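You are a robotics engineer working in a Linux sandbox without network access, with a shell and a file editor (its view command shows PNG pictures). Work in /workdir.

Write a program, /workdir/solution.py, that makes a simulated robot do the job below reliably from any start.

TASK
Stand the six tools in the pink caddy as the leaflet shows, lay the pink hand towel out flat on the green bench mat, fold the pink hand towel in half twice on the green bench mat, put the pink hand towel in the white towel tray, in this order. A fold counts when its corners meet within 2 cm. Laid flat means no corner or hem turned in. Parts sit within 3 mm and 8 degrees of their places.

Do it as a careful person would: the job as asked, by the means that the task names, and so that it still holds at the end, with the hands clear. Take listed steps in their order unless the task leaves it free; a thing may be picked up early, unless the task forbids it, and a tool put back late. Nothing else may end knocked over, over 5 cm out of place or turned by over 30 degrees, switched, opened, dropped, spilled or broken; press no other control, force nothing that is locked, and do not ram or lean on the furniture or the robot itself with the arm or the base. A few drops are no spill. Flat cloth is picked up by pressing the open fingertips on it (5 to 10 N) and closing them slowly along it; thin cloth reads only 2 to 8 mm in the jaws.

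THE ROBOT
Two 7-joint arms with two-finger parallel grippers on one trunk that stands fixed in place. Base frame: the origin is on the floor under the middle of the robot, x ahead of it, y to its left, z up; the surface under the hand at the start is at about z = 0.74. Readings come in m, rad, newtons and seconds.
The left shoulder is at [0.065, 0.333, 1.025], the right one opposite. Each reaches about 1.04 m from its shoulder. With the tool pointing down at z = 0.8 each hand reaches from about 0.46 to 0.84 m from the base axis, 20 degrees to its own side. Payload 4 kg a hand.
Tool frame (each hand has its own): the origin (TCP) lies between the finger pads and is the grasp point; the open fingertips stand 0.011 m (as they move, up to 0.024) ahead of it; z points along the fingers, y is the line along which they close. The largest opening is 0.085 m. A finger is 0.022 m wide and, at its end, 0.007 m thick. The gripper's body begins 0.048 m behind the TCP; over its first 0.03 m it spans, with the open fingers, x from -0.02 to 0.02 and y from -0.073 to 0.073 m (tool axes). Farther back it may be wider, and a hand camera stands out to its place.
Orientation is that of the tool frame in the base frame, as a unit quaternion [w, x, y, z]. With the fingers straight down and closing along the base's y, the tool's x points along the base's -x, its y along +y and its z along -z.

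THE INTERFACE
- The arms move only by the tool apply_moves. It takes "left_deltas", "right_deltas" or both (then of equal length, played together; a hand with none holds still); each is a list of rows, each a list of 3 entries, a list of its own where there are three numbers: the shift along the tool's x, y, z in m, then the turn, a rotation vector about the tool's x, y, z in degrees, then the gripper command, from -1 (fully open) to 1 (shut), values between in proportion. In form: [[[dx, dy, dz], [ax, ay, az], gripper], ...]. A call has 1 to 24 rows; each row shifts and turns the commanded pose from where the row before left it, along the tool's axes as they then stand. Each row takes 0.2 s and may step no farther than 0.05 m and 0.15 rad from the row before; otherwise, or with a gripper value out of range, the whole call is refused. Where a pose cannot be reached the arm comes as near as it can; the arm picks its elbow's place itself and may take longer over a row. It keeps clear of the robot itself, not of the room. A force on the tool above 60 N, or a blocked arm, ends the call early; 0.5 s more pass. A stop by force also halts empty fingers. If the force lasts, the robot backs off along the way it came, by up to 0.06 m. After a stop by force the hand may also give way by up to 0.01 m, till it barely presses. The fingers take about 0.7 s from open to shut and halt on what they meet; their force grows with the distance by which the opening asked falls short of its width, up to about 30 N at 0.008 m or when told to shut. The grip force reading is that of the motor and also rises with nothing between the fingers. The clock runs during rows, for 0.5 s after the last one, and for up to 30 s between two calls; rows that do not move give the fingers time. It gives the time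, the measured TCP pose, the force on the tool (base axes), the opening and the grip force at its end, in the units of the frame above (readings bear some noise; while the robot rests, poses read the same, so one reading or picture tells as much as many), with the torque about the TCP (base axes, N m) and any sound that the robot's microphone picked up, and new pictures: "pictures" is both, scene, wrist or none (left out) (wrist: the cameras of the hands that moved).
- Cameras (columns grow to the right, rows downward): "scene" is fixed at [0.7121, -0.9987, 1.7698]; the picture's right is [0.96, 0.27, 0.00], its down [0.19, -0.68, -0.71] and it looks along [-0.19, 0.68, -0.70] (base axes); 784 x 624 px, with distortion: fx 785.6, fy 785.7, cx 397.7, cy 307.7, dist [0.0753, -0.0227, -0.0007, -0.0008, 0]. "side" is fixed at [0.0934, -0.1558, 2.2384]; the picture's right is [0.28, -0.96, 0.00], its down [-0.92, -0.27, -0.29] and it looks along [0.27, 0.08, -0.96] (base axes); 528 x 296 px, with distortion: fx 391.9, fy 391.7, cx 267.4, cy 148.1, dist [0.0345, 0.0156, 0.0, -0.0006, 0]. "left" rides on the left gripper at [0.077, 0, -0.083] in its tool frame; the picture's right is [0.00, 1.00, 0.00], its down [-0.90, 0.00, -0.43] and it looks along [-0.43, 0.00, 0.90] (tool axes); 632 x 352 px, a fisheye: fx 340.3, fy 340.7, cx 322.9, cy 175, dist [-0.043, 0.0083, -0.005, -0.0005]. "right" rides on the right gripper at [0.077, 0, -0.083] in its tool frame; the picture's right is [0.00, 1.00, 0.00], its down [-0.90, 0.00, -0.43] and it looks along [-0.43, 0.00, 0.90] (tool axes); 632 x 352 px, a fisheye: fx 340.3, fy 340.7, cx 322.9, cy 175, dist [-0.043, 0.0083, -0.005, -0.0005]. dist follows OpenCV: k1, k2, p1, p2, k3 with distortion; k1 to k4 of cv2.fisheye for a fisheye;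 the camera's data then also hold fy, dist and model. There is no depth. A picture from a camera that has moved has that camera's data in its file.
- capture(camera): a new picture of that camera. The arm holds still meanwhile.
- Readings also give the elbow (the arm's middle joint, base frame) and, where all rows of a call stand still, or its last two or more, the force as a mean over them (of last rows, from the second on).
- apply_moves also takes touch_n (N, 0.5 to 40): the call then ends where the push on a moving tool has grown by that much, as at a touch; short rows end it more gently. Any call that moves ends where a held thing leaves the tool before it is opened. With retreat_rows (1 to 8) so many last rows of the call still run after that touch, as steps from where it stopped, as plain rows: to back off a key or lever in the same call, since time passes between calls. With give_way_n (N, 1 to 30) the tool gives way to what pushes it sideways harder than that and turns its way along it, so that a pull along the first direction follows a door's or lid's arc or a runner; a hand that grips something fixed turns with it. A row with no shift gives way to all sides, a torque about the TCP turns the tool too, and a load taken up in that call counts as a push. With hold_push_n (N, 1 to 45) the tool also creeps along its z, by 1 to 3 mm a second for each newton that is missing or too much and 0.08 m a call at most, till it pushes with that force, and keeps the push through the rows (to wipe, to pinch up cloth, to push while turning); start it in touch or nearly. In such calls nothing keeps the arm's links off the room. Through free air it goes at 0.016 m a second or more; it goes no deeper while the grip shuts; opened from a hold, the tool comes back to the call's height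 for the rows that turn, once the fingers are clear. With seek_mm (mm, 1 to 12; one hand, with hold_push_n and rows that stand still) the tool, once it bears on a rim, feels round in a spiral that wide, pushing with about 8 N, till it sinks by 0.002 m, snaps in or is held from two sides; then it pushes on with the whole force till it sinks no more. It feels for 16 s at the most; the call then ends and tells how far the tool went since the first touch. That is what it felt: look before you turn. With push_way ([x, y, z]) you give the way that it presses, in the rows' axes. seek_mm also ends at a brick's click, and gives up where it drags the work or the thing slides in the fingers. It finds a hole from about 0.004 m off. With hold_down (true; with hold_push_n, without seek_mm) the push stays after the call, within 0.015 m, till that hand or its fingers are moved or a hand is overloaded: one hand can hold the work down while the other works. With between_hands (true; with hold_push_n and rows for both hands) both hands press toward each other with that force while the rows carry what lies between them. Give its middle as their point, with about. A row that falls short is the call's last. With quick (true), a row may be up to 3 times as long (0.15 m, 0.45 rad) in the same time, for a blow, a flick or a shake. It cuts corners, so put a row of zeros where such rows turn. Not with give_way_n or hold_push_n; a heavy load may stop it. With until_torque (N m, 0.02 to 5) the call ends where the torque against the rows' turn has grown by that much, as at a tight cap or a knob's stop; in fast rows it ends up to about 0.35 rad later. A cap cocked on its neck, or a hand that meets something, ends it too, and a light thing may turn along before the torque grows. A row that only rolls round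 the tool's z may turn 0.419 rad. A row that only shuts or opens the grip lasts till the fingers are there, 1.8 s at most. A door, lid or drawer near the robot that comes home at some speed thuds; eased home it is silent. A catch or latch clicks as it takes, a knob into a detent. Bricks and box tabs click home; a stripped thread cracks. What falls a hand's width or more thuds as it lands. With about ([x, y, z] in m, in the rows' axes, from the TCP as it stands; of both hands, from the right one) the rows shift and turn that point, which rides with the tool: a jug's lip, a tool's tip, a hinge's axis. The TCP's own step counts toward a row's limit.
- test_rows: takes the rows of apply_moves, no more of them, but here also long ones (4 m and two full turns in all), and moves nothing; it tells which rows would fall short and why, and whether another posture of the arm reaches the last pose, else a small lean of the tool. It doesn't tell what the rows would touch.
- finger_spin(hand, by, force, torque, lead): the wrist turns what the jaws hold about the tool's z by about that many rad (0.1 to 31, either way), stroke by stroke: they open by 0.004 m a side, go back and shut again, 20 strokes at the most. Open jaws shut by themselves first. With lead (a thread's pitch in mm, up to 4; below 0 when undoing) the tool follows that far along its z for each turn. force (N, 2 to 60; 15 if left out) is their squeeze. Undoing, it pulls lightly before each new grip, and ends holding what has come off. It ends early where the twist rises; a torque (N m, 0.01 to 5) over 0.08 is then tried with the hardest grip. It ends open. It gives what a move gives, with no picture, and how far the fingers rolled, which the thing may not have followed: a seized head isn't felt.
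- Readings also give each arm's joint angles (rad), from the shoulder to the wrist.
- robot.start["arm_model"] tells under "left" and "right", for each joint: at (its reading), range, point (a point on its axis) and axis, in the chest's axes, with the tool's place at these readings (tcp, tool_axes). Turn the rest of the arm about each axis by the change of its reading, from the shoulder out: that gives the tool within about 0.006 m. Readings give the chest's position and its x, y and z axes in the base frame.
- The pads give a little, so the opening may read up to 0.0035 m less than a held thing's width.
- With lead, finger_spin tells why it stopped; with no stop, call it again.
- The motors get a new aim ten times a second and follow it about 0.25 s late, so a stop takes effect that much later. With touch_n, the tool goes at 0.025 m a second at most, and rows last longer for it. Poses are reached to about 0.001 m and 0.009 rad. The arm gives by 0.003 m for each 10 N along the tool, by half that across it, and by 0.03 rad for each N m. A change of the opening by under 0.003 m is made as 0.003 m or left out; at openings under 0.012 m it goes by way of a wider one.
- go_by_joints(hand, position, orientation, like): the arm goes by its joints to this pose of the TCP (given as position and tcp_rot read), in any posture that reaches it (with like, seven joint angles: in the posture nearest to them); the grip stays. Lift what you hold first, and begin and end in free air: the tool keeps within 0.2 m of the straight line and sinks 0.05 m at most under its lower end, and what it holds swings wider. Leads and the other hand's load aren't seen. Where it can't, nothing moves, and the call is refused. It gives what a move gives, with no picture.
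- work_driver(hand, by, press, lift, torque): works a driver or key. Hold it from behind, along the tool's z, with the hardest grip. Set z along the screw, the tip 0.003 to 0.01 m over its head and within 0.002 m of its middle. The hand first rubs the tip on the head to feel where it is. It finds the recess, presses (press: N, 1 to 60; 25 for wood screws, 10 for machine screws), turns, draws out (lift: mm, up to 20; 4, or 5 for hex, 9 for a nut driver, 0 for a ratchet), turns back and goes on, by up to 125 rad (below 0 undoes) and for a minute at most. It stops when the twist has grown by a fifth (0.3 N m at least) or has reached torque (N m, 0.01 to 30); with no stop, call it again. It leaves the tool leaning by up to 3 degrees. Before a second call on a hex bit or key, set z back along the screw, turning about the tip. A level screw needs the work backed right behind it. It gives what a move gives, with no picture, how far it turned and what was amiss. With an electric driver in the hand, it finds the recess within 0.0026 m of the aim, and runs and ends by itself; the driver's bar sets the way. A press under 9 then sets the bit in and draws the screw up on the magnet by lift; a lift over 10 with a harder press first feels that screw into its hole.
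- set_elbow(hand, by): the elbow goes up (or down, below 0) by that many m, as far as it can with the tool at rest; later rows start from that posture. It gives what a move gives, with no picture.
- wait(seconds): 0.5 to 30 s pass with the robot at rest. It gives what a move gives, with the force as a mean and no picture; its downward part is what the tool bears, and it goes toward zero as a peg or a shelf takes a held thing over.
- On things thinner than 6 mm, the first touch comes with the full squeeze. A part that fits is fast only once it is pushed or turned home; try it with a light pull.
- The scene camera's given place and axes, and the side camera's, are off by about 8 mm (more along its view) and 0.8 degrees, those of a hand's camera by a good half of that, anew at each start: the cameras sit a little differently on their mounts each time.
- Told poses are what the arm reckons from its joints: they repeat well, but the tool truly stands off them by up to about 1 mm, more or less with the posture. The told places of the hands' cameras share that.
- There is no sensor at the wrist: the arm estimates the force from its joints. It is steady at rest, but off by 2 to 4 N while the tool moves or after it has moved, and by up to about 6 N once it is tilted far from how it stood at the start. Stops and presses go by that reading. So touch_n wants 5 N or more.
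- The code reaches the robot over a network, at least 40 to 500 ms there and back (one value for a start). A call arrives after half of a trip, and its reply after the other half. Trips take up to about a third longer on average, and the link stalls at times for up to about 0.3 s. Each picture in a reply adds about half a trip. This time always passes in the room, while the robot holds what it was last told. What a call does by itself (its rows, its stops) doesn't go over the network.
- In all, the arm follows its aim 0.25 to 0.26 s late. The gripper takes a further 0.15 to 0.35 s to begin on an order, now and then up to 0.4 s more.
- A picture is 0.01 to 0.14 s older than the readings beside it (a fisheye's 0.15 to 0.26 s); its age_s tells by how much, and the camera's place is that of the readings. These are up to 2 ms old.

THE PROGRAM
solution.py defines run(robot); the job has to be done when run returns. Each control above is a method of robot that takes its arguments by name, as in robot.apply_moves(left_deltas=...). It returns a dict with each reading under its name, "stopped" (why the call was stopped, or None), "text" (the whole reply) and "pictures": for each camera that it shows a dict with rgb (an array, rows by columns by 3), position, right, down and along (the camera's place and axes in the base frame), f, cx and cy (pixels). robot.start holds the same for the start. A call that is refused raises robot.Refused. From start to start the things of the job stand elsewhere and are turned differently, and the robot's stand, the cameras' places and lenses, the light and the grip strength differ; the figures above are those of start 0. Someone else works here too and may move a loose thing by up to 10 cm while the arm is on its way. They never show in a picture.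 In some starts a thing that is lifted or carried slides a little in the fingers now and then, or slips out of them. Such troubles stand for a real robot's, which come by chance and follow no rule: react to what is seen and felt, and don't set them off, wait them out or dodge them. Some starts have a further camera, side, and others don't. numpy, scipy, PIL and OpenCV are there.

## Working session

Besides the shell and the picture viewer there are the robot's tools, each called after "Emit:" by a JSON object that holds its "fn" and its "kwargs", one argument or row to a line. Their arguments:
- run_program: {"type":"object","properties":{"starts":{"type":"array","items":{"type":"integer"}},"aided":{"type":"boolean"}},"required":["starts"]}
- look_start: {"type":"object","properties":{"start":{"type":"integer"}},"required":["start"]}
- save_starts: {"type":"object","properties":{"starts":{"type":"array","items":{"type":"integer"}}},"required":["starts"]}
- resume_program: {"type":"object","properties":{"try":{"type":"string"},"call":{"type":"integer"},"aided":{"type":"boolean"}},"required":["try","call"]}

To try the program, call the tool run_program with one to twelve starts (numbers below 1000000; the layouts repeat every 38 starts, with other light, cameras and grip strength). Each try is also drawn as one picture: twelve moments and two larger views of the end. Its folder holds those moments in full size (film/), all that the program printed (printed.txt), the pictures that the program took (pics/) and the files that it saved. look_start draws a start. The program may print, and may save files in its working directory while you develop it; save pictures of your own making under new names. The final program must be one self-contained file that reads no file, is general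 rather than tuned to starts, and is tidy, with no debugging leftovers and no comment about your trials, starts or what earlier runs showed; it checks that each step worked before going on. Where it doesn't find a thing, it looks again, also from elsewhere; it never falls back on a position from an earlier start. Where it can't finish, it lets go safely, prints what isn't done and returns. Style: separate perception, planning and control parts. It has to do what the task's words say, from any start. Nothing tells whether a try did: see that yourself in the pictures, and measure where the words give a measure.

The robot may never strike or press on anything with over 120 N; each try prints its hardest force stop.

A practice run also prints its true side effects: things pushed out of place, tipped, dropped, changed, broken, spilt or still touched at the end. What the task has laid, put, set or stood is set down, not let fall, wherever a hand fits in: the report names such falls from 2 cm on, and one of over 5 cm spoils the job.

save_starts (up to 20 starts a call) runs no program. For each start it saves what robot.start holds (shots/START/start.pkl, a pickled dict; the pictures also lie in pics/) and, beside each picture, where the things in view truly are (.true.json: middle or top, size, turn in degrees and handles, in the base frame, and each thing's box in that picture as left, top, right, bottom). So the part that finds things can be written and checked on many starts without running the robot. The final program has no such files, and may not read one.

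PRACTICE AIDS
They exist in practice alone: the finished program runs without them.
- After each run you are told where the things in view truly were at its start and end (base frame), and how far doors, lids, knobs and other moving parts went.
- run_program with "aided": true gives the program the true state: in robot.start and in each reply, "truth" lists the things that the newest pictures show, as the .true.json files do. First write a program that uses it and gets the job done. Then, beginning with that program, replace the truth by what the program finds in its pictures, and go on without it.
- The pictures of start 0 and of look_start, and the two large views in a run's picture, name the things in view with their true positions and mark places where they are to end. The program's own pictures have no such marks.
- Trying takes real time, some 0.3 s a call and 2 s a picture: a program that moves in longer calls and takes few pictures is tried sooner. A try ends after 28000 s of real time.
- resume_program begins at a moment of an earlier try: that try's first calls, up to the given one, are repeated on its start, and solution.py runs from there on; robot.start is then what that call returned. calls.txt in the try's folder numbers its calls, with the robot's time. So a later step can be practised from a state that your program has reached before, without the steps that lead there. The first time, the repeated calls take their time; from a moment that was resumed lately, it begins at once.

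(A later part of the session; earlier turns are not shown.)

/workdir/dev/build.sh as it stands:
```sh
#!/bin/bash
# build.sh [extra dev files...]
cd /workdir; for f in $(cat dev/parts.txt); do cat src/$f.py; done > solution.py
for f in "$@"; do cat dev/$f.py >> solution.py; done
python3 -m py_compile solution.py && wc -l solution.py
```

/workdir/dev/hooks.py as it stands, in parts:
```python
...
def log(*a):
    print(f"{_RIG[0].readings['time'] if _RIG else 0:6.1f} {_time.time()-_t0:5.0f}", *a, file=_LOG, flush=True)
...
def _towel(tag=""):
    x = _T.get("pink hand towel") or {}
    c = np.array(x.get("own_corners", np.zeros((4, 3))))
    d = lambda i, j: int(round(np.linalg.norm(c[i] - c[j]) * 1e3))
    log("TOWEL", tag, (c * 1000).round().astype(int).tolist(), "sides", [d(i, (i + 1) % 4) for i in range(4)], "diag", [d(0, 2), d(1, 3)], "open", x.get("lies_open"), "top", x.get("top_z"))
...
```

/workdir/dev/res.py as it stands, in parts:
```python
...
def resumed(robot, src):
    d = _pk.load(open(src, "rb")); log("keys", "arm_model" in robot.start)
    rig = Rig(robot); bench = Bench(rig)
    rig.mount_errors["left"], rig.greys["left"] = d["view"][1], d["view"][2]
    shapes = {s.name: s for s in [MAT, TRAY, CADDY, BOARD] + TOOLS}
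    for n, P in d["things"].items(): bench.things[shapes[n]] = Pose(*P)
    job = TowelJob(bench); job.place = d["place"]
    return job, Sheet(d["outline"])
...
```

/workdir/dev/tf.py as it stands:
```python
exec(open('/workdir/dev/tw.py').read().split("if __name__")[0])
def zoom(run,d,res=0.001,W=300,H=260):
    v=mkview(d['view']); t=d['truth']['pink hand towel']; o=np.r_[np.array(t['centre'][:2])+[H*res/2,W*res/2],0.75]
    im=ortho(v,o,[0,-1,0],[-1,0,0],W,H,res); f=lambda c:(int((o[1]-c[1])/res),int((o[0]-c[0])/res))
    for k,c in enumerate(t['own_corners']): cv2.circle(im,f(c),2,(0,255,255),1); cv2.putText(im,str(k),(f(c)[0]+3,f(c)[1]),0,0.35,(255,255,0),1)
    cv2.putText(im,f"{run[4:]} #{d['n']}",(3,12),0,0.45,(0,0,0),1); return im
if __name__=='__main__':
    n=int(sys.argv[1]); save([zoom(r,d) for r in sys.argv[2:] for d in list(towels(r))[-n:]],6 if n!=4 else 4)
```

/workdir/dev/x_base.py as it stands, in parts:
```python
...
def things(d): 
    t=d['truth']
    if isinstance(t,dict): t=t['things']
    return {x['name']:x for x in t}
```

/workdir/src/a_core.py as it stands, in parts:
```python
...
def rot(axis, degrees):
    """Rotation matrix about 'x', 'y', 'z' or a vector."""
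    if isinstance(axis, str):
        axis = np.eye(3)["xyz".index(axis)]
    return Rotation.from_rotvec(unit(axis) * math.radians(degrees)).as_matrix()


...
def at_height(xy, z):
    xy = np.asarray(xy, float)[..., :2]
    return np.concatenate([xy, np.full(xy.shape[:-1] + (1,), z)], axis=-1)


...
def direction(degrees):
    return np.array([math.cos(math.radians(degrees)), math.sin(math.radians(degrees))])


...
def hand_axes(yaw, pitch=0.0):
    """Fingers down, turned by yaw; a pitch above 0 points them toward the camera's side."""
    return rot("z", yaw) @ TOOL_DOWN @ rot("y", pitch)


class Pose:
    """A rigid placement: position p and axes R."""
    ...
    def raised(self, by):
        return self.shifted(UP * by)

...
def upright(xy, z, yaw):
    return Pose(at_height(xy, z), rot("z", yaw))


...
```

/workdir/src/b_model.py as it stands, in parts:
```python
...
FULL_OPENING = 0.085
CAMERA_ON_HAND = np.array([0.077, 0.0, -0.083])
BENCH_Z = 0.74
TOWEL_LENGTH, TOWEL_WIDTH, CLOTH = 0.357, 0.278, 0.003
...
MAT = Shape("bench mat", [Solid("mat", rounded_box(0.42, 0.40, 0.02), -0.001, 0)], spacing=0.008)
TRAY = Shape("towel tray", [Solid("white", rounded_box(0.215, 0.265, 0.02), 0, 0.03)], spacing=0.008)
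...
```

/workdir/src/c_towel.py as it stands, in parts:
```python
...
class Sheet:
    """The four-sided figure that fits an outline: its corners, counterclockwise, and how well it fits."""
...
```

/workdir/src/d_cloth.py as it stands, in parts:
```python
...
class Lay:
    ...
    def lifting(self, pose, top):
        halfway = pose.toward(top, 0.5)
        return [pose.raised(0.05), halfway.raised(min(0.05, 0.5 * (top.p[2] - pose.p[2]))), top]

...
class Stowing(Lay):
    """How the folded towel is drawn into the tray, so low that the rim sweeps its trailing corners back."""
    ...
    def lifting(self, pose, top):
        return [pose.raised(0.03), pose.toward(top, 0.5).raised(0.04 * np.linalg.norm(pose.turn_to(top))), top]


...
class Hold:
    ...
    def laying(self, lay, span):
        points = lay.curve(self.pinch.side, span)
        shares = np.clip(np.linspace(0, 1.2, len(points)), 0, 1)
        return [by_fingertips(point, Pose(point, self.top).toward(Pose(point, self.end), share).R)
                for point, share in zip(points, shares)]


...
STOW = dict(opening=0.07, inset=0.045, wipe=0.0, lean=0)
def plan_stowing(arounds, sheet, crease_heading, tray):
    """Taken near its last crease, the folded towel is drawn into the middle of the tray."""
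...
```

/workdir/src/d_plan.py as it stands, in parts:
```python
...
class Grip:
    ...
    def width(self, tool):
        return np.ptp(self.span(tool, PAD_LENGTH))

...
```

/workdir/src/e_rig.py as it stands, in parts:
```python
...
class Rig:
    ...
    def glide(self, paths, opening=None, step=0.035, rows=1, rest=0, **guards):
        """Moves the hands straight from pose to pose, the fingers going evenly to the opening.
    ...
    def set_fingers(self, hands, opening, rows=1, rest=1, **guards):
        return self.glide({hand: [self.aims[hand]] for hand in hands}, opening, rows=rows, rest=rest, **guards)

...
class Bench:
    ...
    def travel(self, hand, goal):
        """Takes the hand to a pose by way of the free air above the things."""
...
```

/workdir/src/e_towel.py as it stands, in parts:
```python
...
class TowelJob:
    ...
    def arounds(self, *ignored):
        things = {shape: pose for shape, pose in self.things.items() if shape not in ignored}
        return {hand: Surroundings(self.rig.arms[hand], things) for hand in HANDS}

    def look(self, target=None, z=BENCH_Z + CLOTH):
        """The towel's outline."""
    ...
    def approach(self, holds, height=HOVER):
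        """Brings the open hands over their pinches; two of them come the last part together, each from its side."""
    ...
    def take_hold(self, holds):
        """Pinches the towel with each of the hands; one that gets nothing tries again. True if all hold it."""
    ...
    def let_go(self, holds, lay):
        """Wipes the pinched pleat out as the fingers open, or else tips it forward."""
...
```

View /workdir/view/v.png

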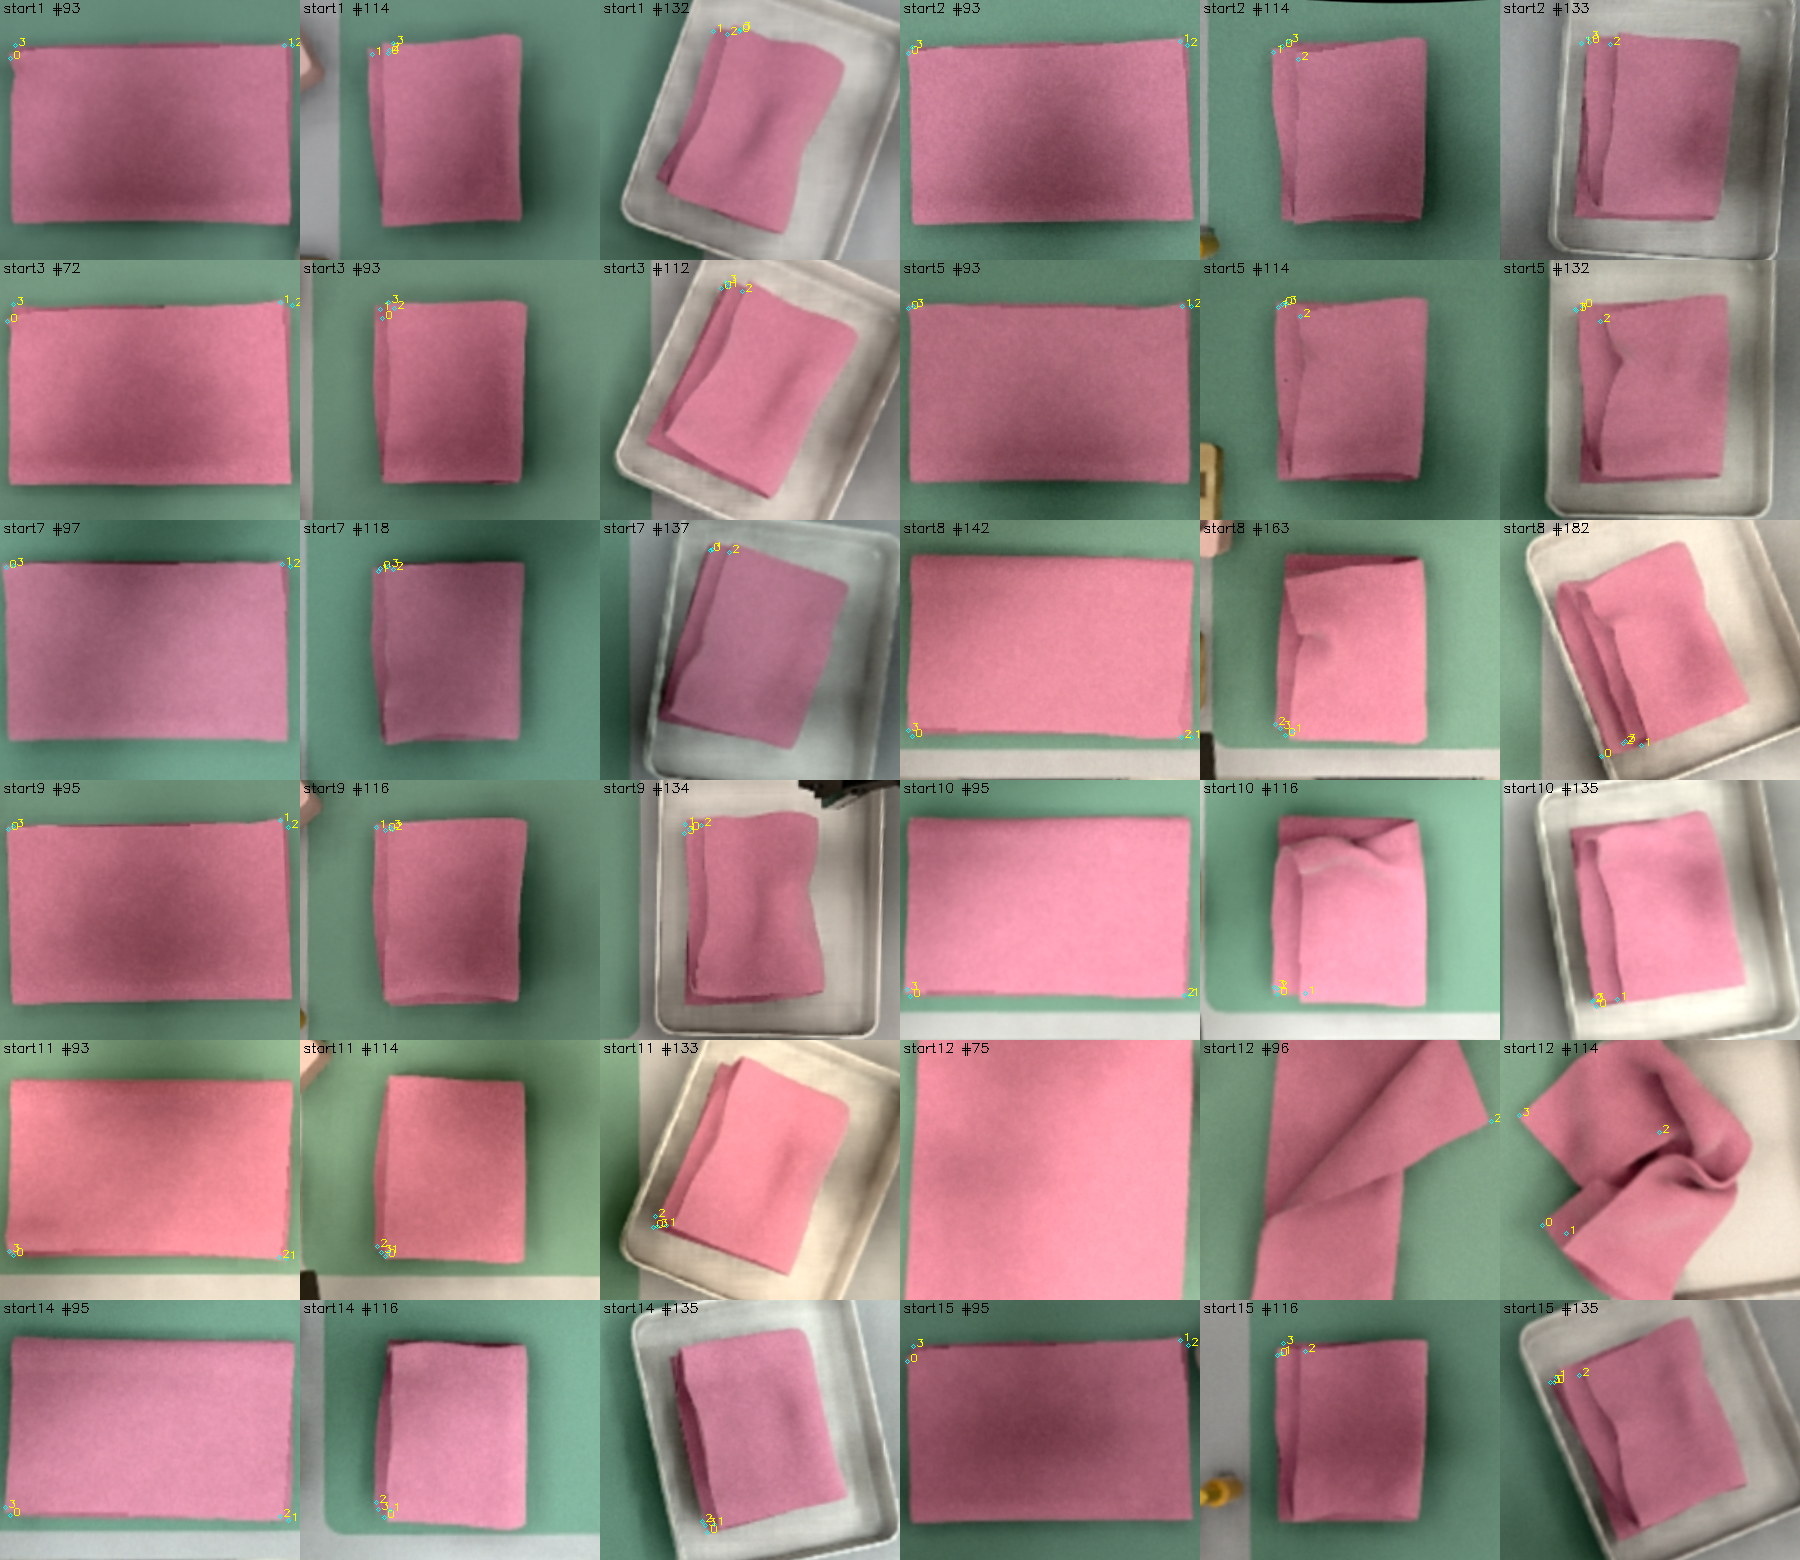

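```bash
cd /workdir; ls runs/050_start7/*.pkl runs/050_start9/*.pkl runs/050_start14/*.pkl runs/050_start11/*.pkl | tr '\n' ' '; grep -n "CARRY" runs/050_start12/log.txt | cut -c1-200; sed -n '/kind F1/,/TOWEL look/p' runs/050_start12/log.txt | cut -c1-250 | head -24
cat >> dev/res.py <<'E'
def offs(tag, way):
    c = np.array(_T["pink hand towel"]["own_corners"]); o = _ORDER[0] if _ORDER else _ORDER.append(np.argsort(c[:, 2])) or _ORDER[0]
    M = rot("z", way).T; d = (c[o[1:]] - c[o[0]]) @ M.T * 1e3
    log("OFFS", tag, "A", (c[o[0]] * 1e3).round().astype(int).tolist(), *["%+d,%+d,%+d" % tuple(v.round()) for v in d], "=%.0f" % max(np.linalg.norm(a[:2] - b[:2]) * 1e3 for a in c for b in c), "^%.0f" % (_T["pink hand towel"]["top_z"] * 1e3 - 740))
_ORDER = []
def side_cam(job, point, way, dist=0.27, pitch=-35):
    R = hand_axes(way + 180, pitch); look = R @ np.array([-0.43, 0, 0.9])
    pose = Pose(at_height(point, BENCH_Z) - look * dist - R @ CAMERA_ON_HAND, R)
    job.rig.set_fingers(["left"], FULL_OPENING, rest=0); job.bench.travel("left", pose); job.eye = "right"
E
cat > dev/x10.py <<'E'

def run(robot):
    job, sheet = resumed(robot, "/workdir/runs/050_start7/d118_towel.pkl"); rig = job.rig
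    STOW.update(opening=0.06, inset=0.022, lean=-11, wipe=None)
    holds, lay = plan_stowing(job.arounds(TRAY), sheet, -90, job.things[TRAY]); hold = holds["right"]
    side_cam(job, np.array([0.66, -0.1]), 180)
    def snap(tag): rig.look("left"); offs(tag, lay.way)
    snap("start"); job.approach(holds); job.take_hold(holds); snap("pinched")
    for k, pose in enumerate(hold.lifting(lay, 0) + hold.laying(lay, 0)[1:]):
        rig.glide({"right": [pose]}, step=0.025); snap(f"p{k}")
    job.let_go(holds, lay); snap("end")
E
dev/build.sh hooks res x10; grep -n "def hand_axes" -A8 src/*.py
```

```text
runs/050_start11/d009_calib.pkl runs/050_start11/d016_calib.pkl runs/050_start11/d023_calib.pkl runs/050_start11/d026_carry.pkl runs/050_start11/d026_towel.pkl runs/050_start11/d048_carry.pkl runs/050_start11/d048_towel.pkl runs/050_start11/d069_carry.pkl runs/050_start11/d069_towel.pkl runs/050_start11/d074_corner.pkl runs/050_start11/d075_corner.pkl runs/050_start11/d082_corner.pkl runs/050_start11/d083_corner.pkl runs/050_start11/d093_carry.pkl runs/050_start11/d093_towel.pkl runs/050_start11/d098_corner.pkl runs/050_start11/d105_corner.pkl runs/050_start11/d114_carry.pkl runs/050_start11/d114_towel.pkl runs/050_start11/d133_towel.pkl runs/050_start14/d009_calib.pkl runs/050_start14/d016_calib.pkl runs/050_start14/d023_calib.pkl runs/050_start14/d026_carry.pkl runs/050_start14/d026_towel.pkl runs/050_start14/d048_carry.pkl runs/050_start14/d048_towel.pkl runs/050_start14/d071_carry.pkl runs/050_start14/d071_towel.pkl runs/050_start14/d076_corner.pkl runs/050_start14/d077_corner.pkl runs/050_start14/d084_corner.pkl runs/050_start14/d085_corner.pkl runs/050_start14/d095_carry.pkl runs/050_start14/d095_towel.pkl runs/050_start14/d100_corner.pkl runs/050_start14/d107_corner.pkl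 runs/050_start14/d116_carry.pkl runs/050_start14/d116_towel.pkl runs/050_start14/d135_towel.pkl runs/050_start7/d009_calib.pkl runs/050_start7/d016_calib.pkl runs/050_start7/d023_calib.pkl runs/050_start7/d026_carry.pkl runs/050_start7/d026_towel.pkl runs/050_start7/d052_carry.pkl runs/050_start7/d052_towel.pkl runs/050_start7/d073_carry.pkl runs/050_start7/d073_towel.pkl runs/050_start7/d078_corner.pkl runs/050_start7/d079_corner.pkl runs/050_start7/d086_corner.pkl runs/050_start7/d087_corner.pkl runs/050_start7/d097_carry.pkl runs/050_start7/d097_towel.pkl runs/050_start7/d102_corner.pkl runs/050_start7/d109_corner.pkl runs/050_start7/d118_carry.pkl runs/050_start7/d118_towel.pkl runs/050_start7/d137_towel.pkl runs/050_start9/d009_calib.pkl runs/050_start9/d016_calib.pkl runs/050_start9/d023_calib.pkl runs/050_start9/d026_carry.pkl runs/050_start9/d026_towel.pkl runs/050_start9/d050_carry.pkl runs/050_start9/d050_towel.pkl runs/050_start9/d071_carry.pkl runs/050_start9/d071_towel.pkl runs/050_start9/d076_corner.pkl runs/050_start9/d077_corner.pkl runs/050_start9/d084_corner.pkl runs/050_start9/d085_corner.pkl runs/050_start9/d095_carry.pkl runs/050_start9/d095_towel.pkl runs/050_start9/d100_corner.pkl runs/050_start9/d107_corner.pkl runs/050_start9/d116_carry.pkl runs/050_start9/d116_towel.pkl runs/050_start9/d134_towel.pkl 40:  93.1   139 CARRY right [0.6745 0.1084 0.7652] yaw -91 cost 3.6 left [0.6148 0.2369 0.7652] yaw -78 cost 0.6 way 0 end [0.6135 0.18  ] kind L1
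65: 158.5   289 CARRY right [0.6693 0.0303 0.7665] yaw -93 cost 0.6 left [0.6806 0.2649 0.7647] yaw -92 cost 0.0 way 178.1512821445739 end 0 kind F1
95: 222.5   409 CARRY right [0.413  0.0361 0.7651] yaw 176 cost 0.0 way 85.89415701188062 end 0 kind F2
123: 264.9   496 CARRY right [0.5039 0.1792 0.7678] yaw -22 cost 0.0 way -82.49999999991749 end [ 0.5094 -0.1193] kind L4
 158.5   289 CARRY right [0.6693 0.0303 0.7665] yaw -93 cost 0.6 left [0.6806 0.2649 0.7647] yaw -92 cost 0.0 way 178.1512821445739 end 0 kind F1
 162.1   292   #51 apply 1  | l [0.5342, 0.1799, 1.1471] e=[-0.3 -0.1  0. ] [ 0.   0.  -0.3] F=[-0.7, 1.7, 0.0] w=0.0257 gf=0.0 | r [0.4602, -0.1503, 1.0401] e=[ 0.2 -0.3  0.1] [ 0.   0.1 -0.1] F=[-0.1, 1.5, 1.6] w=0.0257 gf=0.0  
 166.6   296   #52 go_by   | l [0.681, 0.3452, 0.9306] e=[ 0.4  0.3 -0.4] [-0.1 -0.1 -0.1] F=[-1.1, -0.7, 1.5] w=0.0257 gf=0.0  
 172.6   301   #53 go_by   | r [0.6689, -0.0497, 0.9311] e=[-0.4  0.   0.1] [ 0.2  0.  -0. ] F=[-1.2, 2.4, 1.1] w=0.0257 gf=0.0  
 174.4   303   #54 apply 5  | l [0.6805, 0.2644, 0.8697] e=[-0.1 -0.5  0. ] [-0.2  0.   0. ] F=[-2.4, -0.9, 0.9] w=0.0257 gf=0.0 | r [0.6694, 0.0297, 0.8724] e=[ 0.1 -0.6  0.9] [ 0.2  0.  -0. ] F=[-0.6, 2.0, 0.6] w=0.0257 gf=0.1  
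 174.4   305   #55 capture right
 174.4   305 CORNER [3. 0.] true [[2.9, 0.8]]
 174.4   306   #56 capture left
 174.4   306 CORNER [ 2.  -0.5] true [[1.4, -0.7]]
 177.4   308   #57 apply 5  | l [0.6824, 0.2637, 0.7787] e=[-0.2 -0.7  0. ] [-0.   0.  -0.1] F=[-1.3, 0.9, -0.1] w=0.0257 gf=0.0 | r [0.6728, 0.0298, 0.7805] e=[ 0.5 -0.4  0. ] [ 0.1 -0.   0. ] F=[-0.5, 1.6, 0.1] w=0.0257 gf=0.0  
 179.2   312   #58 apply 5 {'touch_n': 10} | l [0.683, 0.2639, 0.7661] e=[ 0.4 -0.5  3.4] [-0.   0.  -0.1] F=[-2.6, 1.2, 5.9] w=0.0261 gf=1.0 | r [0.6726, 0.0296, 0.7672] e=[ 0.3 -0.6  2.7] [ 0.2  0.  -0. ] F=[-1.7, 0.7, 2.8] w=0.0257 gf=0.7  
 181.0   316   #59 apply 5 {'hold_push_n': 8} | l [0.6832, 0.2639, 0.7658] e=[ 0.6 -0.5  3.1] [ 0.1  0.  -0.1] F=[-3.7, 1.0, 8.9] w=0.0264 gf=1.5 | r [0.6727, 0.0298, 0.7668] e=[ 0.4 -0.4  2.3] [ 0.  -0.1  0. ] F=[-3.2, -1.1, 8.2] w=0.0261 gf=1.0  
 185.2   328   #60 apply 5 {'hold_push_n': 8} | l [0.6835, 0.2636, 0.7668] e=[0. 0. 0.] [0. 0. 0.] F=[-3.3, 0.1, 8.4] w=0.0026 gf=25.5 | r [0.6735, 0.0303, 0.7679] e=[0. 0. 0.] [0. 0. 0.] F=[-1.7, 1.4, 9.7] w=0.0 gf=18.5  
 187.0   336   #61 apply 5  | l [0.6823, 0.2641, 0.7693] e=[0. 0. 0.] [0. 0. 0.] F=[-2.1, -0.2, 0.3] w=0.0026 gf=25.8 | r [0.6721, 0.0303, 0.7695] e=[0. 0. 0.] [0. 0. 0.] F=[-0.7, 2.3, 2.4] w=0.0 gf=18.2  
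 188.9   342   #62 apply 2  | r [0.6722, 0.0303, 0.7697] e=[0.1 0.  0.2] [0. 0. 0.] F=[-0.7, 2.3, 2.0] w=0.0261 gf=0.0  
 190.0   345   #63 apply 1  | r [0.6715, 0.0305, 0.7808] e=[-0.8  0.3  0.3] [-0.3 -0.1  0.2] F=[-0.5, 2.0, 0.4] w=0.0261 gf=0.1  
 191.8   351   #64 apply 5 {'touch_n': 10} | r [0.6726, 0.0302, 0.7671] e=[0.3 0.  2.6] [-0.3 -0.1  0.2] F=[-0.5, 1.2, 5.3] w=0.0261 gf=0.6  
 193.7   357   #65 apply 5 {'hold_push_n': 8} | r [0.6727, 0.0303, 0.7668] e=[0.4 0.1 2.3] [-0.4 -0.   0.2] F=[-0.8, 0.8, 7.9] w=0.0264 gf=0.6  
 201.3   379   #66 apply 5 {'hold_push_n': 8} | r [0.6748, 0.0319, 0.7685] e=[0. 0. 0.] [0. 0. 0.] F=[1.4, 2.8, 8.6] w=0.0076 gf=7.7  
 203.1   384   #67 apply 5  | r [0.672, 0.031, 0.7692] e=[0. 0. 0.] [0. 0. 0.] F=[0.5, 2.5, 2.4] w=0.0 gf=18.2  
 204.4   388   #68 apply 1  | l [0.6827, 0.2648, 0.7724] e=[0. 0. 0.] [0. 0. 0.] F=[-1.4, -1.7, 1.4] w=0.0026 gf=26.1 | r [0.6721, 0.0297, 0.7743] e=[0. 0. 0.] [0. 0. 0.] F=[-0.6, 1.5, 0.2] w=0.0 gf=17.8 stopped in row 1 (right hand): the held thing 
 206.6   392   #69 apply 4  | l [0.6827, 0.2648, 0.7722] e=[ 0.   0.  -0.2] [0. 0. 0.] F=[-1.3, -1.6, 1.5] w=0.0264 gf=0.0 | r [0.672, 0.0297, 0.7742] e=[-0.1  0.  -0.1] [0. 0. 0.] F=[-0.7, 1.5, 0.1] w=0.0261 gf=0.1  
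 208.2   395   #70 apply 4  | l [0.6823, 0.2649, 0.8329] e=[-0.4  0.1  0.5] [0. 0. 0.] F=[-0.4, 0.2, 0.6] w=0.0264 gf=0.1 | r [0.6726, 0.03, 0.8346] e=[0.5 0.3 0.3] [-0.1 -0.1 -0. ] F=[-0.2, 1.3, 0.9] w=0.0261 gf=0.1  
 210.4   396   #71 apply 6  | l [0.6823, 0.3448, 0.9319] e=[-0.4  0.   0.9] [0. 0. 0.] F=[-1.8, 1.1, 2.7] w=0.0264 gf=0.0 | r [0.6701, -0.0513, 0.9306] e=[-0.  -0.1 -0.4] [0. 0. 0.] F=[-1.0, 1.1, -0.9] w=0.0261 gf=0.0  
2486 solution.py
src/a_core.py:55:def hand_axes(yaw, pitch=0.0):
src/a_core.py-56-    """Fingers down, turned by yaw; a pitch above 0 points them toward the camera's side."""
src/a_core.py-57-    return rot("z", yaw) @ TOOL_DOWN @ rot("y", pitch)
src/a_core.py-58-
src/a_core.py-59-
src/a_core.py-60-class Pose:
src/a_core.py-61-    """A rigid placement: position p and axes R."""
src/a_core.py-62-
src/a_core.py-63-    def __init__(self, p, R=None):
```

Emit:
{"fn": "resume_program", "kwargs": {
  "try": "050_start7",
  "call": 118,
  "aided": true
}}

```text
start 7: the program ran to its end; ended at 432 s after 41 calls; force stops 0; side effects: none; picture: runs/051_start7/film.png
truly, at the start (base frame, m): manicure caddy middle [0.675, 0.449, 0.76], turned -104.0 degrees; almond oil bottle middle [0.449, 0.415, 0.78], turned -90.0 degrees; shine block middle [0.452, 0.342, 0.785], turned 103.0 degrees; glass nail file middle [0.508, 0.348, 0.806], turned -90.0 degrees; dusting brush middle [0.56, 0.452, 0.789], turned 18.0 degrees; corrector pen middle [0.509, 0.43, 0.8], turned -90.0 degrees; balm stick middle [0.508, 0.47, 0.781], turned -90.0 degrees; pink hand towel middle [0.617, 0.053, 0.758], its own corners [[0.597, 0.086, 0.743], [0.569, -0.037, 0.743], [0.775, 0.042, 0.743], [0.624, 0.177, 0.746]], 36% lying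 open; green bench mat top [0.638, 0.08, 0.74], turned -90.0 degrees; towel tray top [0.659, -0.255, 0.744], turned -98.0 degrees; left manicure caddy parts board middle [0.508, 0.41, 0.752], turned -90.0 degrees
truly, at the end (base frame, m): manicure caddy middle [0.675, 0.449, 0.76], turned -104.0 degrees; almond oil bottle middle [0.449, 0.415, 0.78], turned -90.0 degrees; shine block middle [0.452, 0.342, 0.785], turned 103.0 degrees; glass nail file middle [0.508, 0.348, 0.806], turned -90.0 degrees; dusting brush middle [0.56, 0.452, 0.789], turned 18.0 degrees; corrector pen middle [0.509, 0.43, 0.8], turned -90.0 degrees; balm stick middle [0.508, 0.47, 0.781], turned -90.0 degrees; pink hand towel middle [0.673, -0.238, 0.757], its own corners [[0.773, -0.198, 0.753], [0.774, -0.199, 0.759], [0.771, -0.216, 0.764], [0.773, -0.198, 0.747]], 26% lying open; green bench mat top [0.638, 0.08, 0.74], turned -90.0 degrees; towel tray top [0.659, -0.255, 0.744], turned -98.0 degrees; white towel tray middle [0.659, -0.255, 0.755], turned -98.0 degrees
```

```bash
cd /workdir; grep OFFS runs/051_start7/log.txt | cut -c13-; cat dev/hp.py; ls runs/051_start7/pics | head -20; python dev/hp.py 051_start7 left 60 40 520 240 3 0 15
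```

```text
 OFFS start A [733, 198, 743] -8,-3,+5 -9,-6,+12 +5,-2,+17 =15 ^33
 OFFS pinched A [735, 180, 743] -8,-3,+5 -10,-6,+12 +4,-3,+17 =15 ^42
 OFFS p0 A [738, 173, 743] -7,-2,+5 -9,-5,+12 +5,-2,+17 =15 ^59
 OFFS p1 A [764, 57, 743] -7,-1,+5 -11,-3,+12 +3,-1,+17 =14 ^85
 OFFS p2 A [782, -83, 744] -8,+0,+1 -10,+0,+7 -1,+0,+22 =10 ^122
 OFFS p3 A [781, -107, 744] -9,-1,+2 -10,+0,+8 +0,-1,+22 =10 ^118
 OFFS p4 A [781, -125, 743] -5,-2,+4 -6,-2,+10 +5,-1,+23 =11 ^114
 OFFS p5 A [777, -128, 746] +0,-1,+7 -2,-1,+15 +10,+0,+31 =12 ^108
 OFFS p6 A [774, -138, 774] +2,-1,+6 +6,+1,+13 +23,+1,+17 =23 ^95
 OFFS p7 A [774, -171, 760] +1,-1,+6 +3,+0,+12 +15,+0,+11 =15 ^79
 OFFS p8 A [772, -184, 747] +0,+0,+6 +2,+1,+12 +17,+1,+17 =17 ^75
 OFFS p9 A [772, -199, 747] +0,-1,+6 +1,+1,+12 +17,+0,+17 =17 ^74
 OFFS p10 A [772, -198, 747] +1,-1,+6 +2,+1,+12 +18,+0,+17 =18 ^71
 OFFS end A [773, -198, 747] +0,+0,+6 +1,+1,+12 +18,+0,+17 =18 ^40
import sys,glob,cv2,numpy as np
# hp.py run cam x0 y0 w h cols first last : crops of hand pictures
run,cam=sys.argv[1:3]; x,y,w,h,n,a,b=map(int,sys.argv[3:10])
out=[]
for f in sorted(glob.glob(f'/workdir/runs/{run}/pics/*_{cam}.png'))[a:b]:
    im=cv2.imread(f)[y:y+h,x:x+w].copy(); cv2.putText(im,f.split('/')[-1][:3],(3,14),0,0.5,(0,0,0),1); out.append(im)
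while len(out)%n: out.append(out[0]*0)
cv2.imwrite('/workdir/view/v.png',np.vstack([np.hstack(out[i:i+n]) for i in range(0,len(out),n)]))
152_left.json
152_left.png
156_left.json
156_left.png
168_left.json
168_left.png
170_left.json
170_left.png
172_left.json
172_left.png
174_left.json
174_left.png
176_left.json
176_left.png
178_left.json
178_left.png
181_left.json
181_left.png
183_left.json
183_left.png
```

View /workdir/view/v.png

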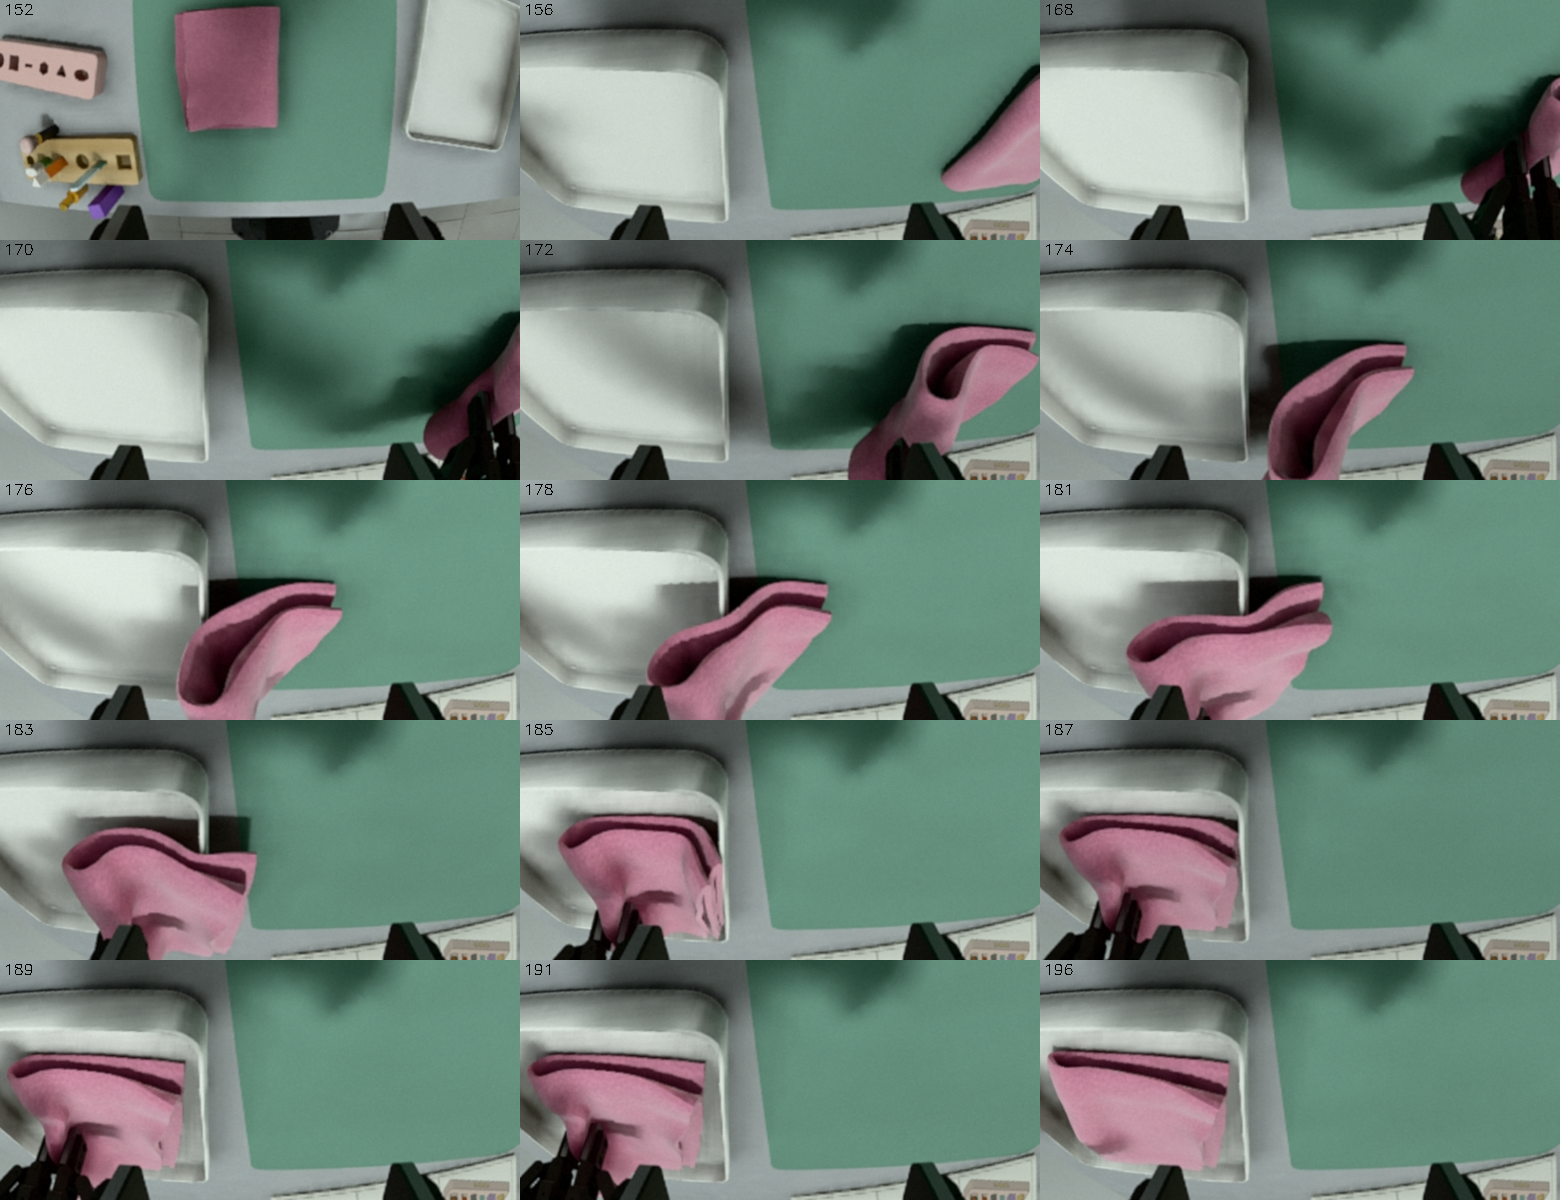

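```bash
cd /workdir; tail -1 runs/051_start7/log.txt | cut -c1-60; cat > dev/x10.py <<'E'

CURVES = dict(
    H1=[(-0.03, 0.165), (0.025, 0.165), (0.03, 0.125), (0.055, 0.10), (0.09, 0.07), (0.125, 0.045), (0.15, 0.028)],
    H2=[(-0.05, 0.125), (0.02, 0.125), (0.05, 0.115), (0.08, 0.095), (0.105, 0.07), (0.13, 0.045), (0.15, 0.028)],
    H3=[(-0.05, 0.10), (0.03, 0.10), (0.065, 0.095), (0.095, 0.08), (0.12, 0.055), (0.14, 0.036), (0.15, 0.028)])
_C = ["H1"]
def _curve(self, side, span):
    d, h = np.array(CURVES[_C[0]]).T
    return np.c_[self.end + np.outer(d - 0.123, direction(self.way)), BENCH_Z + h]
Stowing.curve = _curve
def stow(job, sheet, name, way=-90, target=None):
    _C[0] = name; rig = job.rig
    holds, lay = plan_stowing(job.arounds(TRAY), sheet, way, target or job.things[TRAY]); (hand, hold), = holds.items()
    job.approach(holds); job.take_hold(holds)
    up = [hold.pose.raised(0.15), hold.laying(lay, 0)[0]] if target else hold.lifting(lay, 0)
    rig.glide({hand: up}, step=0.025, rest=2)
    rig.glide({hand: hold.laying(lay, 0)[1:]}, step=0.02); job.let_go(holds, lay)
    sheet = Sheet(job.look((target or job.things[TRAY]).p[:2] + [0, 0.06], z=BENCH_Z + 4 * CLOTH))
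    offs(name + (" mat" if target else " tray") + f" w{rig.width(hand):.3f}", lay.way); return sheet
def run(robot):
    src, names = {52: ("050_start7/d118", "H2 H3 H1"), 53: ("050_start9/d116", "H3 H1 H2"), 54: ("050_start11/d114", "H1 H2 H3")}[_RUN]
    job, sheet = resumed(robot, f"/workdir/runs/{src}_towel.pkl")
    STOW.update(opening=0.06, inset=0.022, lean=-11, wipe=None); job.rig.look("scene"); offs("start", -90)
    for k, name in enumerate(names.split()):
        if k: sheet = stow(job, sheet, "H1", target=upright(job.things[MAT].p[:2], BENCH_Z, -90))
        sheet = stow(job, sheet, name)
E
dev/build.sh hooks res x10
```

```text
 431.1   903 OFFS end A [773, -198, 747] +0,+0,+6 +1,+1,+12 
2501 solution.py
```

Emit:
{"fn": "resume_program", "kwargs": {
  "try": "050_start7",
  "call": 118,
  "aided": true
}}

```text
start 7: the program ran to its end; ended at 596 s after 98 calls; force stops 0; side effects: none; picture: runs/052_start7/film.png
truly, at the start (base frame, m): manicure caddy middle [0.675, 0.449, 0.76], turned -104.0 degrees; almond oil bottle middle [0.449, 0.415, 0.78], turned -90.0 degrees; shine block middle [0.452, 0.342, 0.785], turned 103.0 degrees; glass nail file middle [0.508, 0.348, 0.806], turned -90.0 degrees; dusting brush middle [0.56, 0.452, 0.789], turned 18.0 degrees; corrector pen middle [0.509, 0.43, 0.8], turned -90.0 degrees; balm stick middle [0.508, 0.47, 0.781], turned -90.0 degrees; pink hand towel middle [0.617, 0.053, 0.758], its own corners [[0.597, 0.086, 0.743], [0.569, -0.037, 0.743], [0.775, 0.042, 0.743], [0.624, 0.177, 0.746]], 36% lying open; green bench mat top [0.638, 0.08, 0.74], turned -90.0 degrees; towel tray top [0.659, -0.255, 0.744], turned -98.0 degrees; left manicure caddy parts board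 middle [0.508, 0.41, 0.752], turned -90.0 degrees
truly, at the end (base frame, m): manicure caddy middle [0.675, 0.449, 0.76], turned -104.0 degrees; almond oil bottle middle [0.449, 0.415, 0.78], turned -90.0 degrees; shine block middle [0.452, 0.342, 0.785], turned 103.0 degrees; glass nail file middle [0.508, 0.348, 0.806], turned -90.0 degrees; dusting brush middle [0.56, 0.452, 0.789], turned 18.0 degrees; corrector pen middle [0.509, 0.43, 0.8], turned -90.0 degrees; balm stick middle [0.508, 0.47, 0.781], turned -90.0 degrees; pink hand towel middle [0.659, -0.273, 0.758], its own corners [[0.754, -0.221, 0.752], [0.745, -0.21, 0.759], [0.748, -0.23, 0.764], [0.75, -0.224, 0.747]], 25% lying open; green bench mat top [0.638, 0.08, 0.74], turned -90.0 degrees; towel tray top [0.659, -0.259, 0.744], turned -98.0 degrees; white towel tray middle [0.659, -0.259, 0.755], turned -98.0 degrees
```

```bash
cd /workdir; grep OFFS runs/052_start7/log.txt; python dev/tf.py 6 052_start7
```

```text
 360.6     4 OFFS start A [733, 198, 743] -8,-2,+5 -10,-5,+12 +5,-3,+17 =15 ^33
 405.7   137 OFFS H2 tray w0.035 A [756, -213, 748] +7,+6,+5 +7,+4,+11 +24,+7,+16 =25 ^40
 455.9   283 OFFS H1 mat w0.036 A [716, 124, 743] +10,+1,+6 -5,-4,+12 +17,+4,+15 =23 ^38
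 499.8   393 OFFS H3 tray w0.035 A [753, -203, 748] +22,+7,+4 +12,-4,+12 +32,+2,+15 =32 ^46
 550.2   521 OFFS H1 mat w0.035 A [731, 106, 745] -11,-11,+5 -16,-16,+11 +5,-9,+16 =23 ^37
 595.5   649 OFFS H1 tray w0.035 A [750, -224, 747] -3,+4,+5 -13,-7,+12 +6,-1,+17 =20 ^44
```

View /workdir/view/v.png

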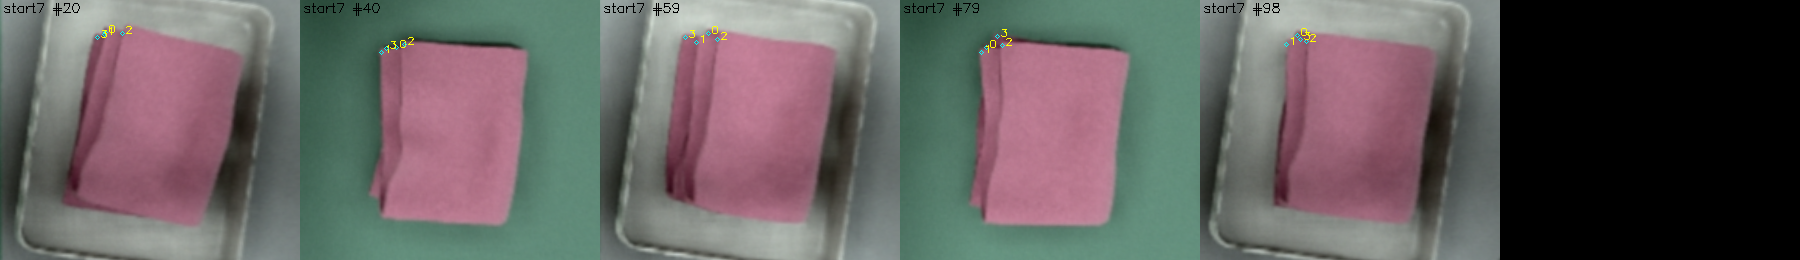

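```bash
cd /workdir; for s in 1 2 3 5 7 8 9 10 11 14 15; do echo -n "$s "; grep SHEET runs/050_start$s/log.txt | tail -3 | sed 's/.*sides//' | tr -d '.' | tr '\n' '|'; echo; done; grep -n "TRAY" -A3 src/b_model.py | head -20; sed -n '/^def find_tray/,/^def /p' src/c_find.py; cat dev/t12.py dev/all.sh
```

```text
1  [178 279 174 277] dent 33 blunt [1 5 5 2] area 0493| [134 182 153 175] dent 40 blunt [2 1 4 5] area 0259| [190 129 173 124] dent 75 blunt [4 7 4 7] area 0229|
2  [279 178 277 175] dent 31 blunt [2 1 5 3] area 0494| [137 181 153 174] dent 42 blunt [2 5 3 6] area 0258| [178 149 182 141] dent 41 blunt [6 5 4 3] area 0262|
3  [280 178 279 174] dent 36 blunt [3 2 4 4] area 0497| [180 150 176 140] dent 33 blunt [4 5 4 5] area 0259| [189 139 182 134] dent 41 blunt [3 5 5 2] area 0254|
5  [173 278 176 279] dent 25 blunt [2 2 3 2] area 0490| [139 180 150 174] dent 34 blunt [2 5 3 4] area 0257| [137 180 151 175] dent 53 blunt [2 4 7 2] area 0255|
7  [277 175 282 176] dent 32 blunt [2 1 3 4] area 0494| [136 174 151 176] dent 46 blunt [4 2 2 8] area 0252| [171 144 189 139] dent 53 blunt [4 5 8 4] area 0255|
8  [174 278 177 282] dent 34 blunt [4 2 3 4] area 0496| [183 136 182 146] dent 85 blunt [ 4  5  3 12] area 0259| [146 177 143 170] dent 66 blunt [3 4 4 9] area 0251|
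9  [278 174 280 176] dent 38 blunt [3 1 6 3] area 0493| [135 183 150 179] dent 64 blunt [10  2  5  4] area 0257| [132 183 122 185] dent 92 blunt [3 4 5 1] area 0232|
10  [178 279 175 282] dent 23 blunt [3 3 2 4] area 0499| [186 140 178 153] dent 46 blunt [5 7 4 6] area 0268| [151 172 142 177] dent 52 blunt [4 3 7 3] area 0256|
11  [175 280 175 279] dent 28 blunt [2 3 2 4] area 0492| [177 139 180 149] dent 60 blunt [4 3 7 9] area 0258| [178 133 189 138] dent 93 blunt [ 2  5 13  2] area 0248|
14  [177 280 176 284] dent 33 blunt [3 3 2 5] area 0501| [184 137 177 152] dent 73 blunt [ 6  4  3 11] area 0260| [143 173 136 187] dent 72 blunt [ 6  1  6 10] area 0250|
15  [280 179 280 176] dent 46 blunt [3 1 5 6] area 0499| [179 149 175 140] dent 39 blunt [5 4 6 3] area 0257| [139 171 147 179] dent 43 blunt [2 2 2 6] area 0251|
12:BOARD_FLOOR, CADDY_FLOOR, TRAY_FLOOR, SOCKET_DEPTH = 0.004, 0.012, 0.004, 0.028
13-
14-# Ranges of hue (degrees), saturation and lightness (1 for the grey bench top).
15-COLOURS = {
--
208:TRAY = Shape("towel tray", [Solid("white", rounded_box(0.215, 0.265, 0.02), 0, 0.03)], spacing=0.008)
209-
210-# The fixed furniture, and the space in which the leaflet may stand, in the mat's frame.
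211-BENCH_FRONT = -0.238
def find_tray(view, mat):
    """The tray, by the thin bright line of its rim."""
    chart = bench_chart(mat, 0.0025)
    _, saturation, light = view.image_tones
    ridge = cv2.morphologyEx(np.log(light), cv2.MORPH_TOPHAT, np.ones((7, 7), np.uint8))
    ridge = np.minimum(ridge / 0.1, 1.0) * (saturation < 0.15) * (light > 0.7) * view.usable
    evidence = sample(ridge.astype(np.float32), view.project(at_height(chart.xy, BENCH_Z + TRAY.height)))
    pose, score = best_stamp(TRAY, evidence, chart, np.arange(-90, 90, 1.5), 0.004, 0.012)
    return pose if score > 0.25 else None


def likeness(tool, feet, axis, views):
exec(open('/workdir/dev/L.py').read())
def poly(c):
    c=at_height(c,0); return points_along(c,np.roll(c,-1,0),0.002)[0][:,:2]
def desc(p): return 'NONE' if p is None else ' '.join(f"{h[0]}{wrap(H.pose.yaw+180):.0f}c{H.cost:.1f}" for h,H in p[0].items())+f" w{p[1].way:.0f}"
def draw(p): return float((np.mean([x.pinch.point for x in p[0].values()],0)-np.mean(list(p[1].starts.values()),0))@direction(p[1].way)) if p else 0
for s in (map(int,sys.argv[1:]) if sys.argv[1:] else range(28)):
    T=truth(s); W=true_world(T); D=load(s); A={h:ArmModel(D,h) for h in HANDS}; t0=time.time()
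    for t in TOOLS: W[t]=socket(t,CADDY,W[CADDY])
    ar={h:Surroundings(A[h],W) for h in HANDS}; pl=plan_spread_place(W)
    at={h:Surroundings(A[h],{k:v for k,v in W.items() if k is not TRAY}) for h in HANDS}
    R=rot('z',pl[1])[:2,:2]; sq=Sheet(poly(pl[0]+box(.357,.278)@R.T)); out=[]
    r=plan_folding(ar,sq); t1=time.time()
    if r:
        p,second=r; f=p[1]; mid=sq.middle+(.069-draw(p))*direction(f.way)
        h=sheet_at(mid,f.way,.178,.288); p2=plan_second_fold(ar,h,f.way,second); dr=draw(p2)
        out=[desc(p)+' d%.2f x%.2f'%(draw(p),mid[0]),desc(p2)+' d%.2f'%dr,desc(plan_stowing(at,sheet_at(mid+(.05-dr)*direction(second),second,.14,.178),second+180,W[TRAY]))]
    print(s,W[MAT].p[:2].round(2),' | '.join(out),f"{t1-t0:.0f}s",flush=True)
#!/bin/bash
cd /workdir; (timeout 570 python3 $1 $(seq 0 2 27) > /tmp/a.txt 2>&1 &  timeout 570 python3 $1 $(seq 1 2 27) > /tmp/b.txt 2>&1; wait); sort -n /tmp/a.txt /tmp/b.txt | cut -c1-${2:-260}
```

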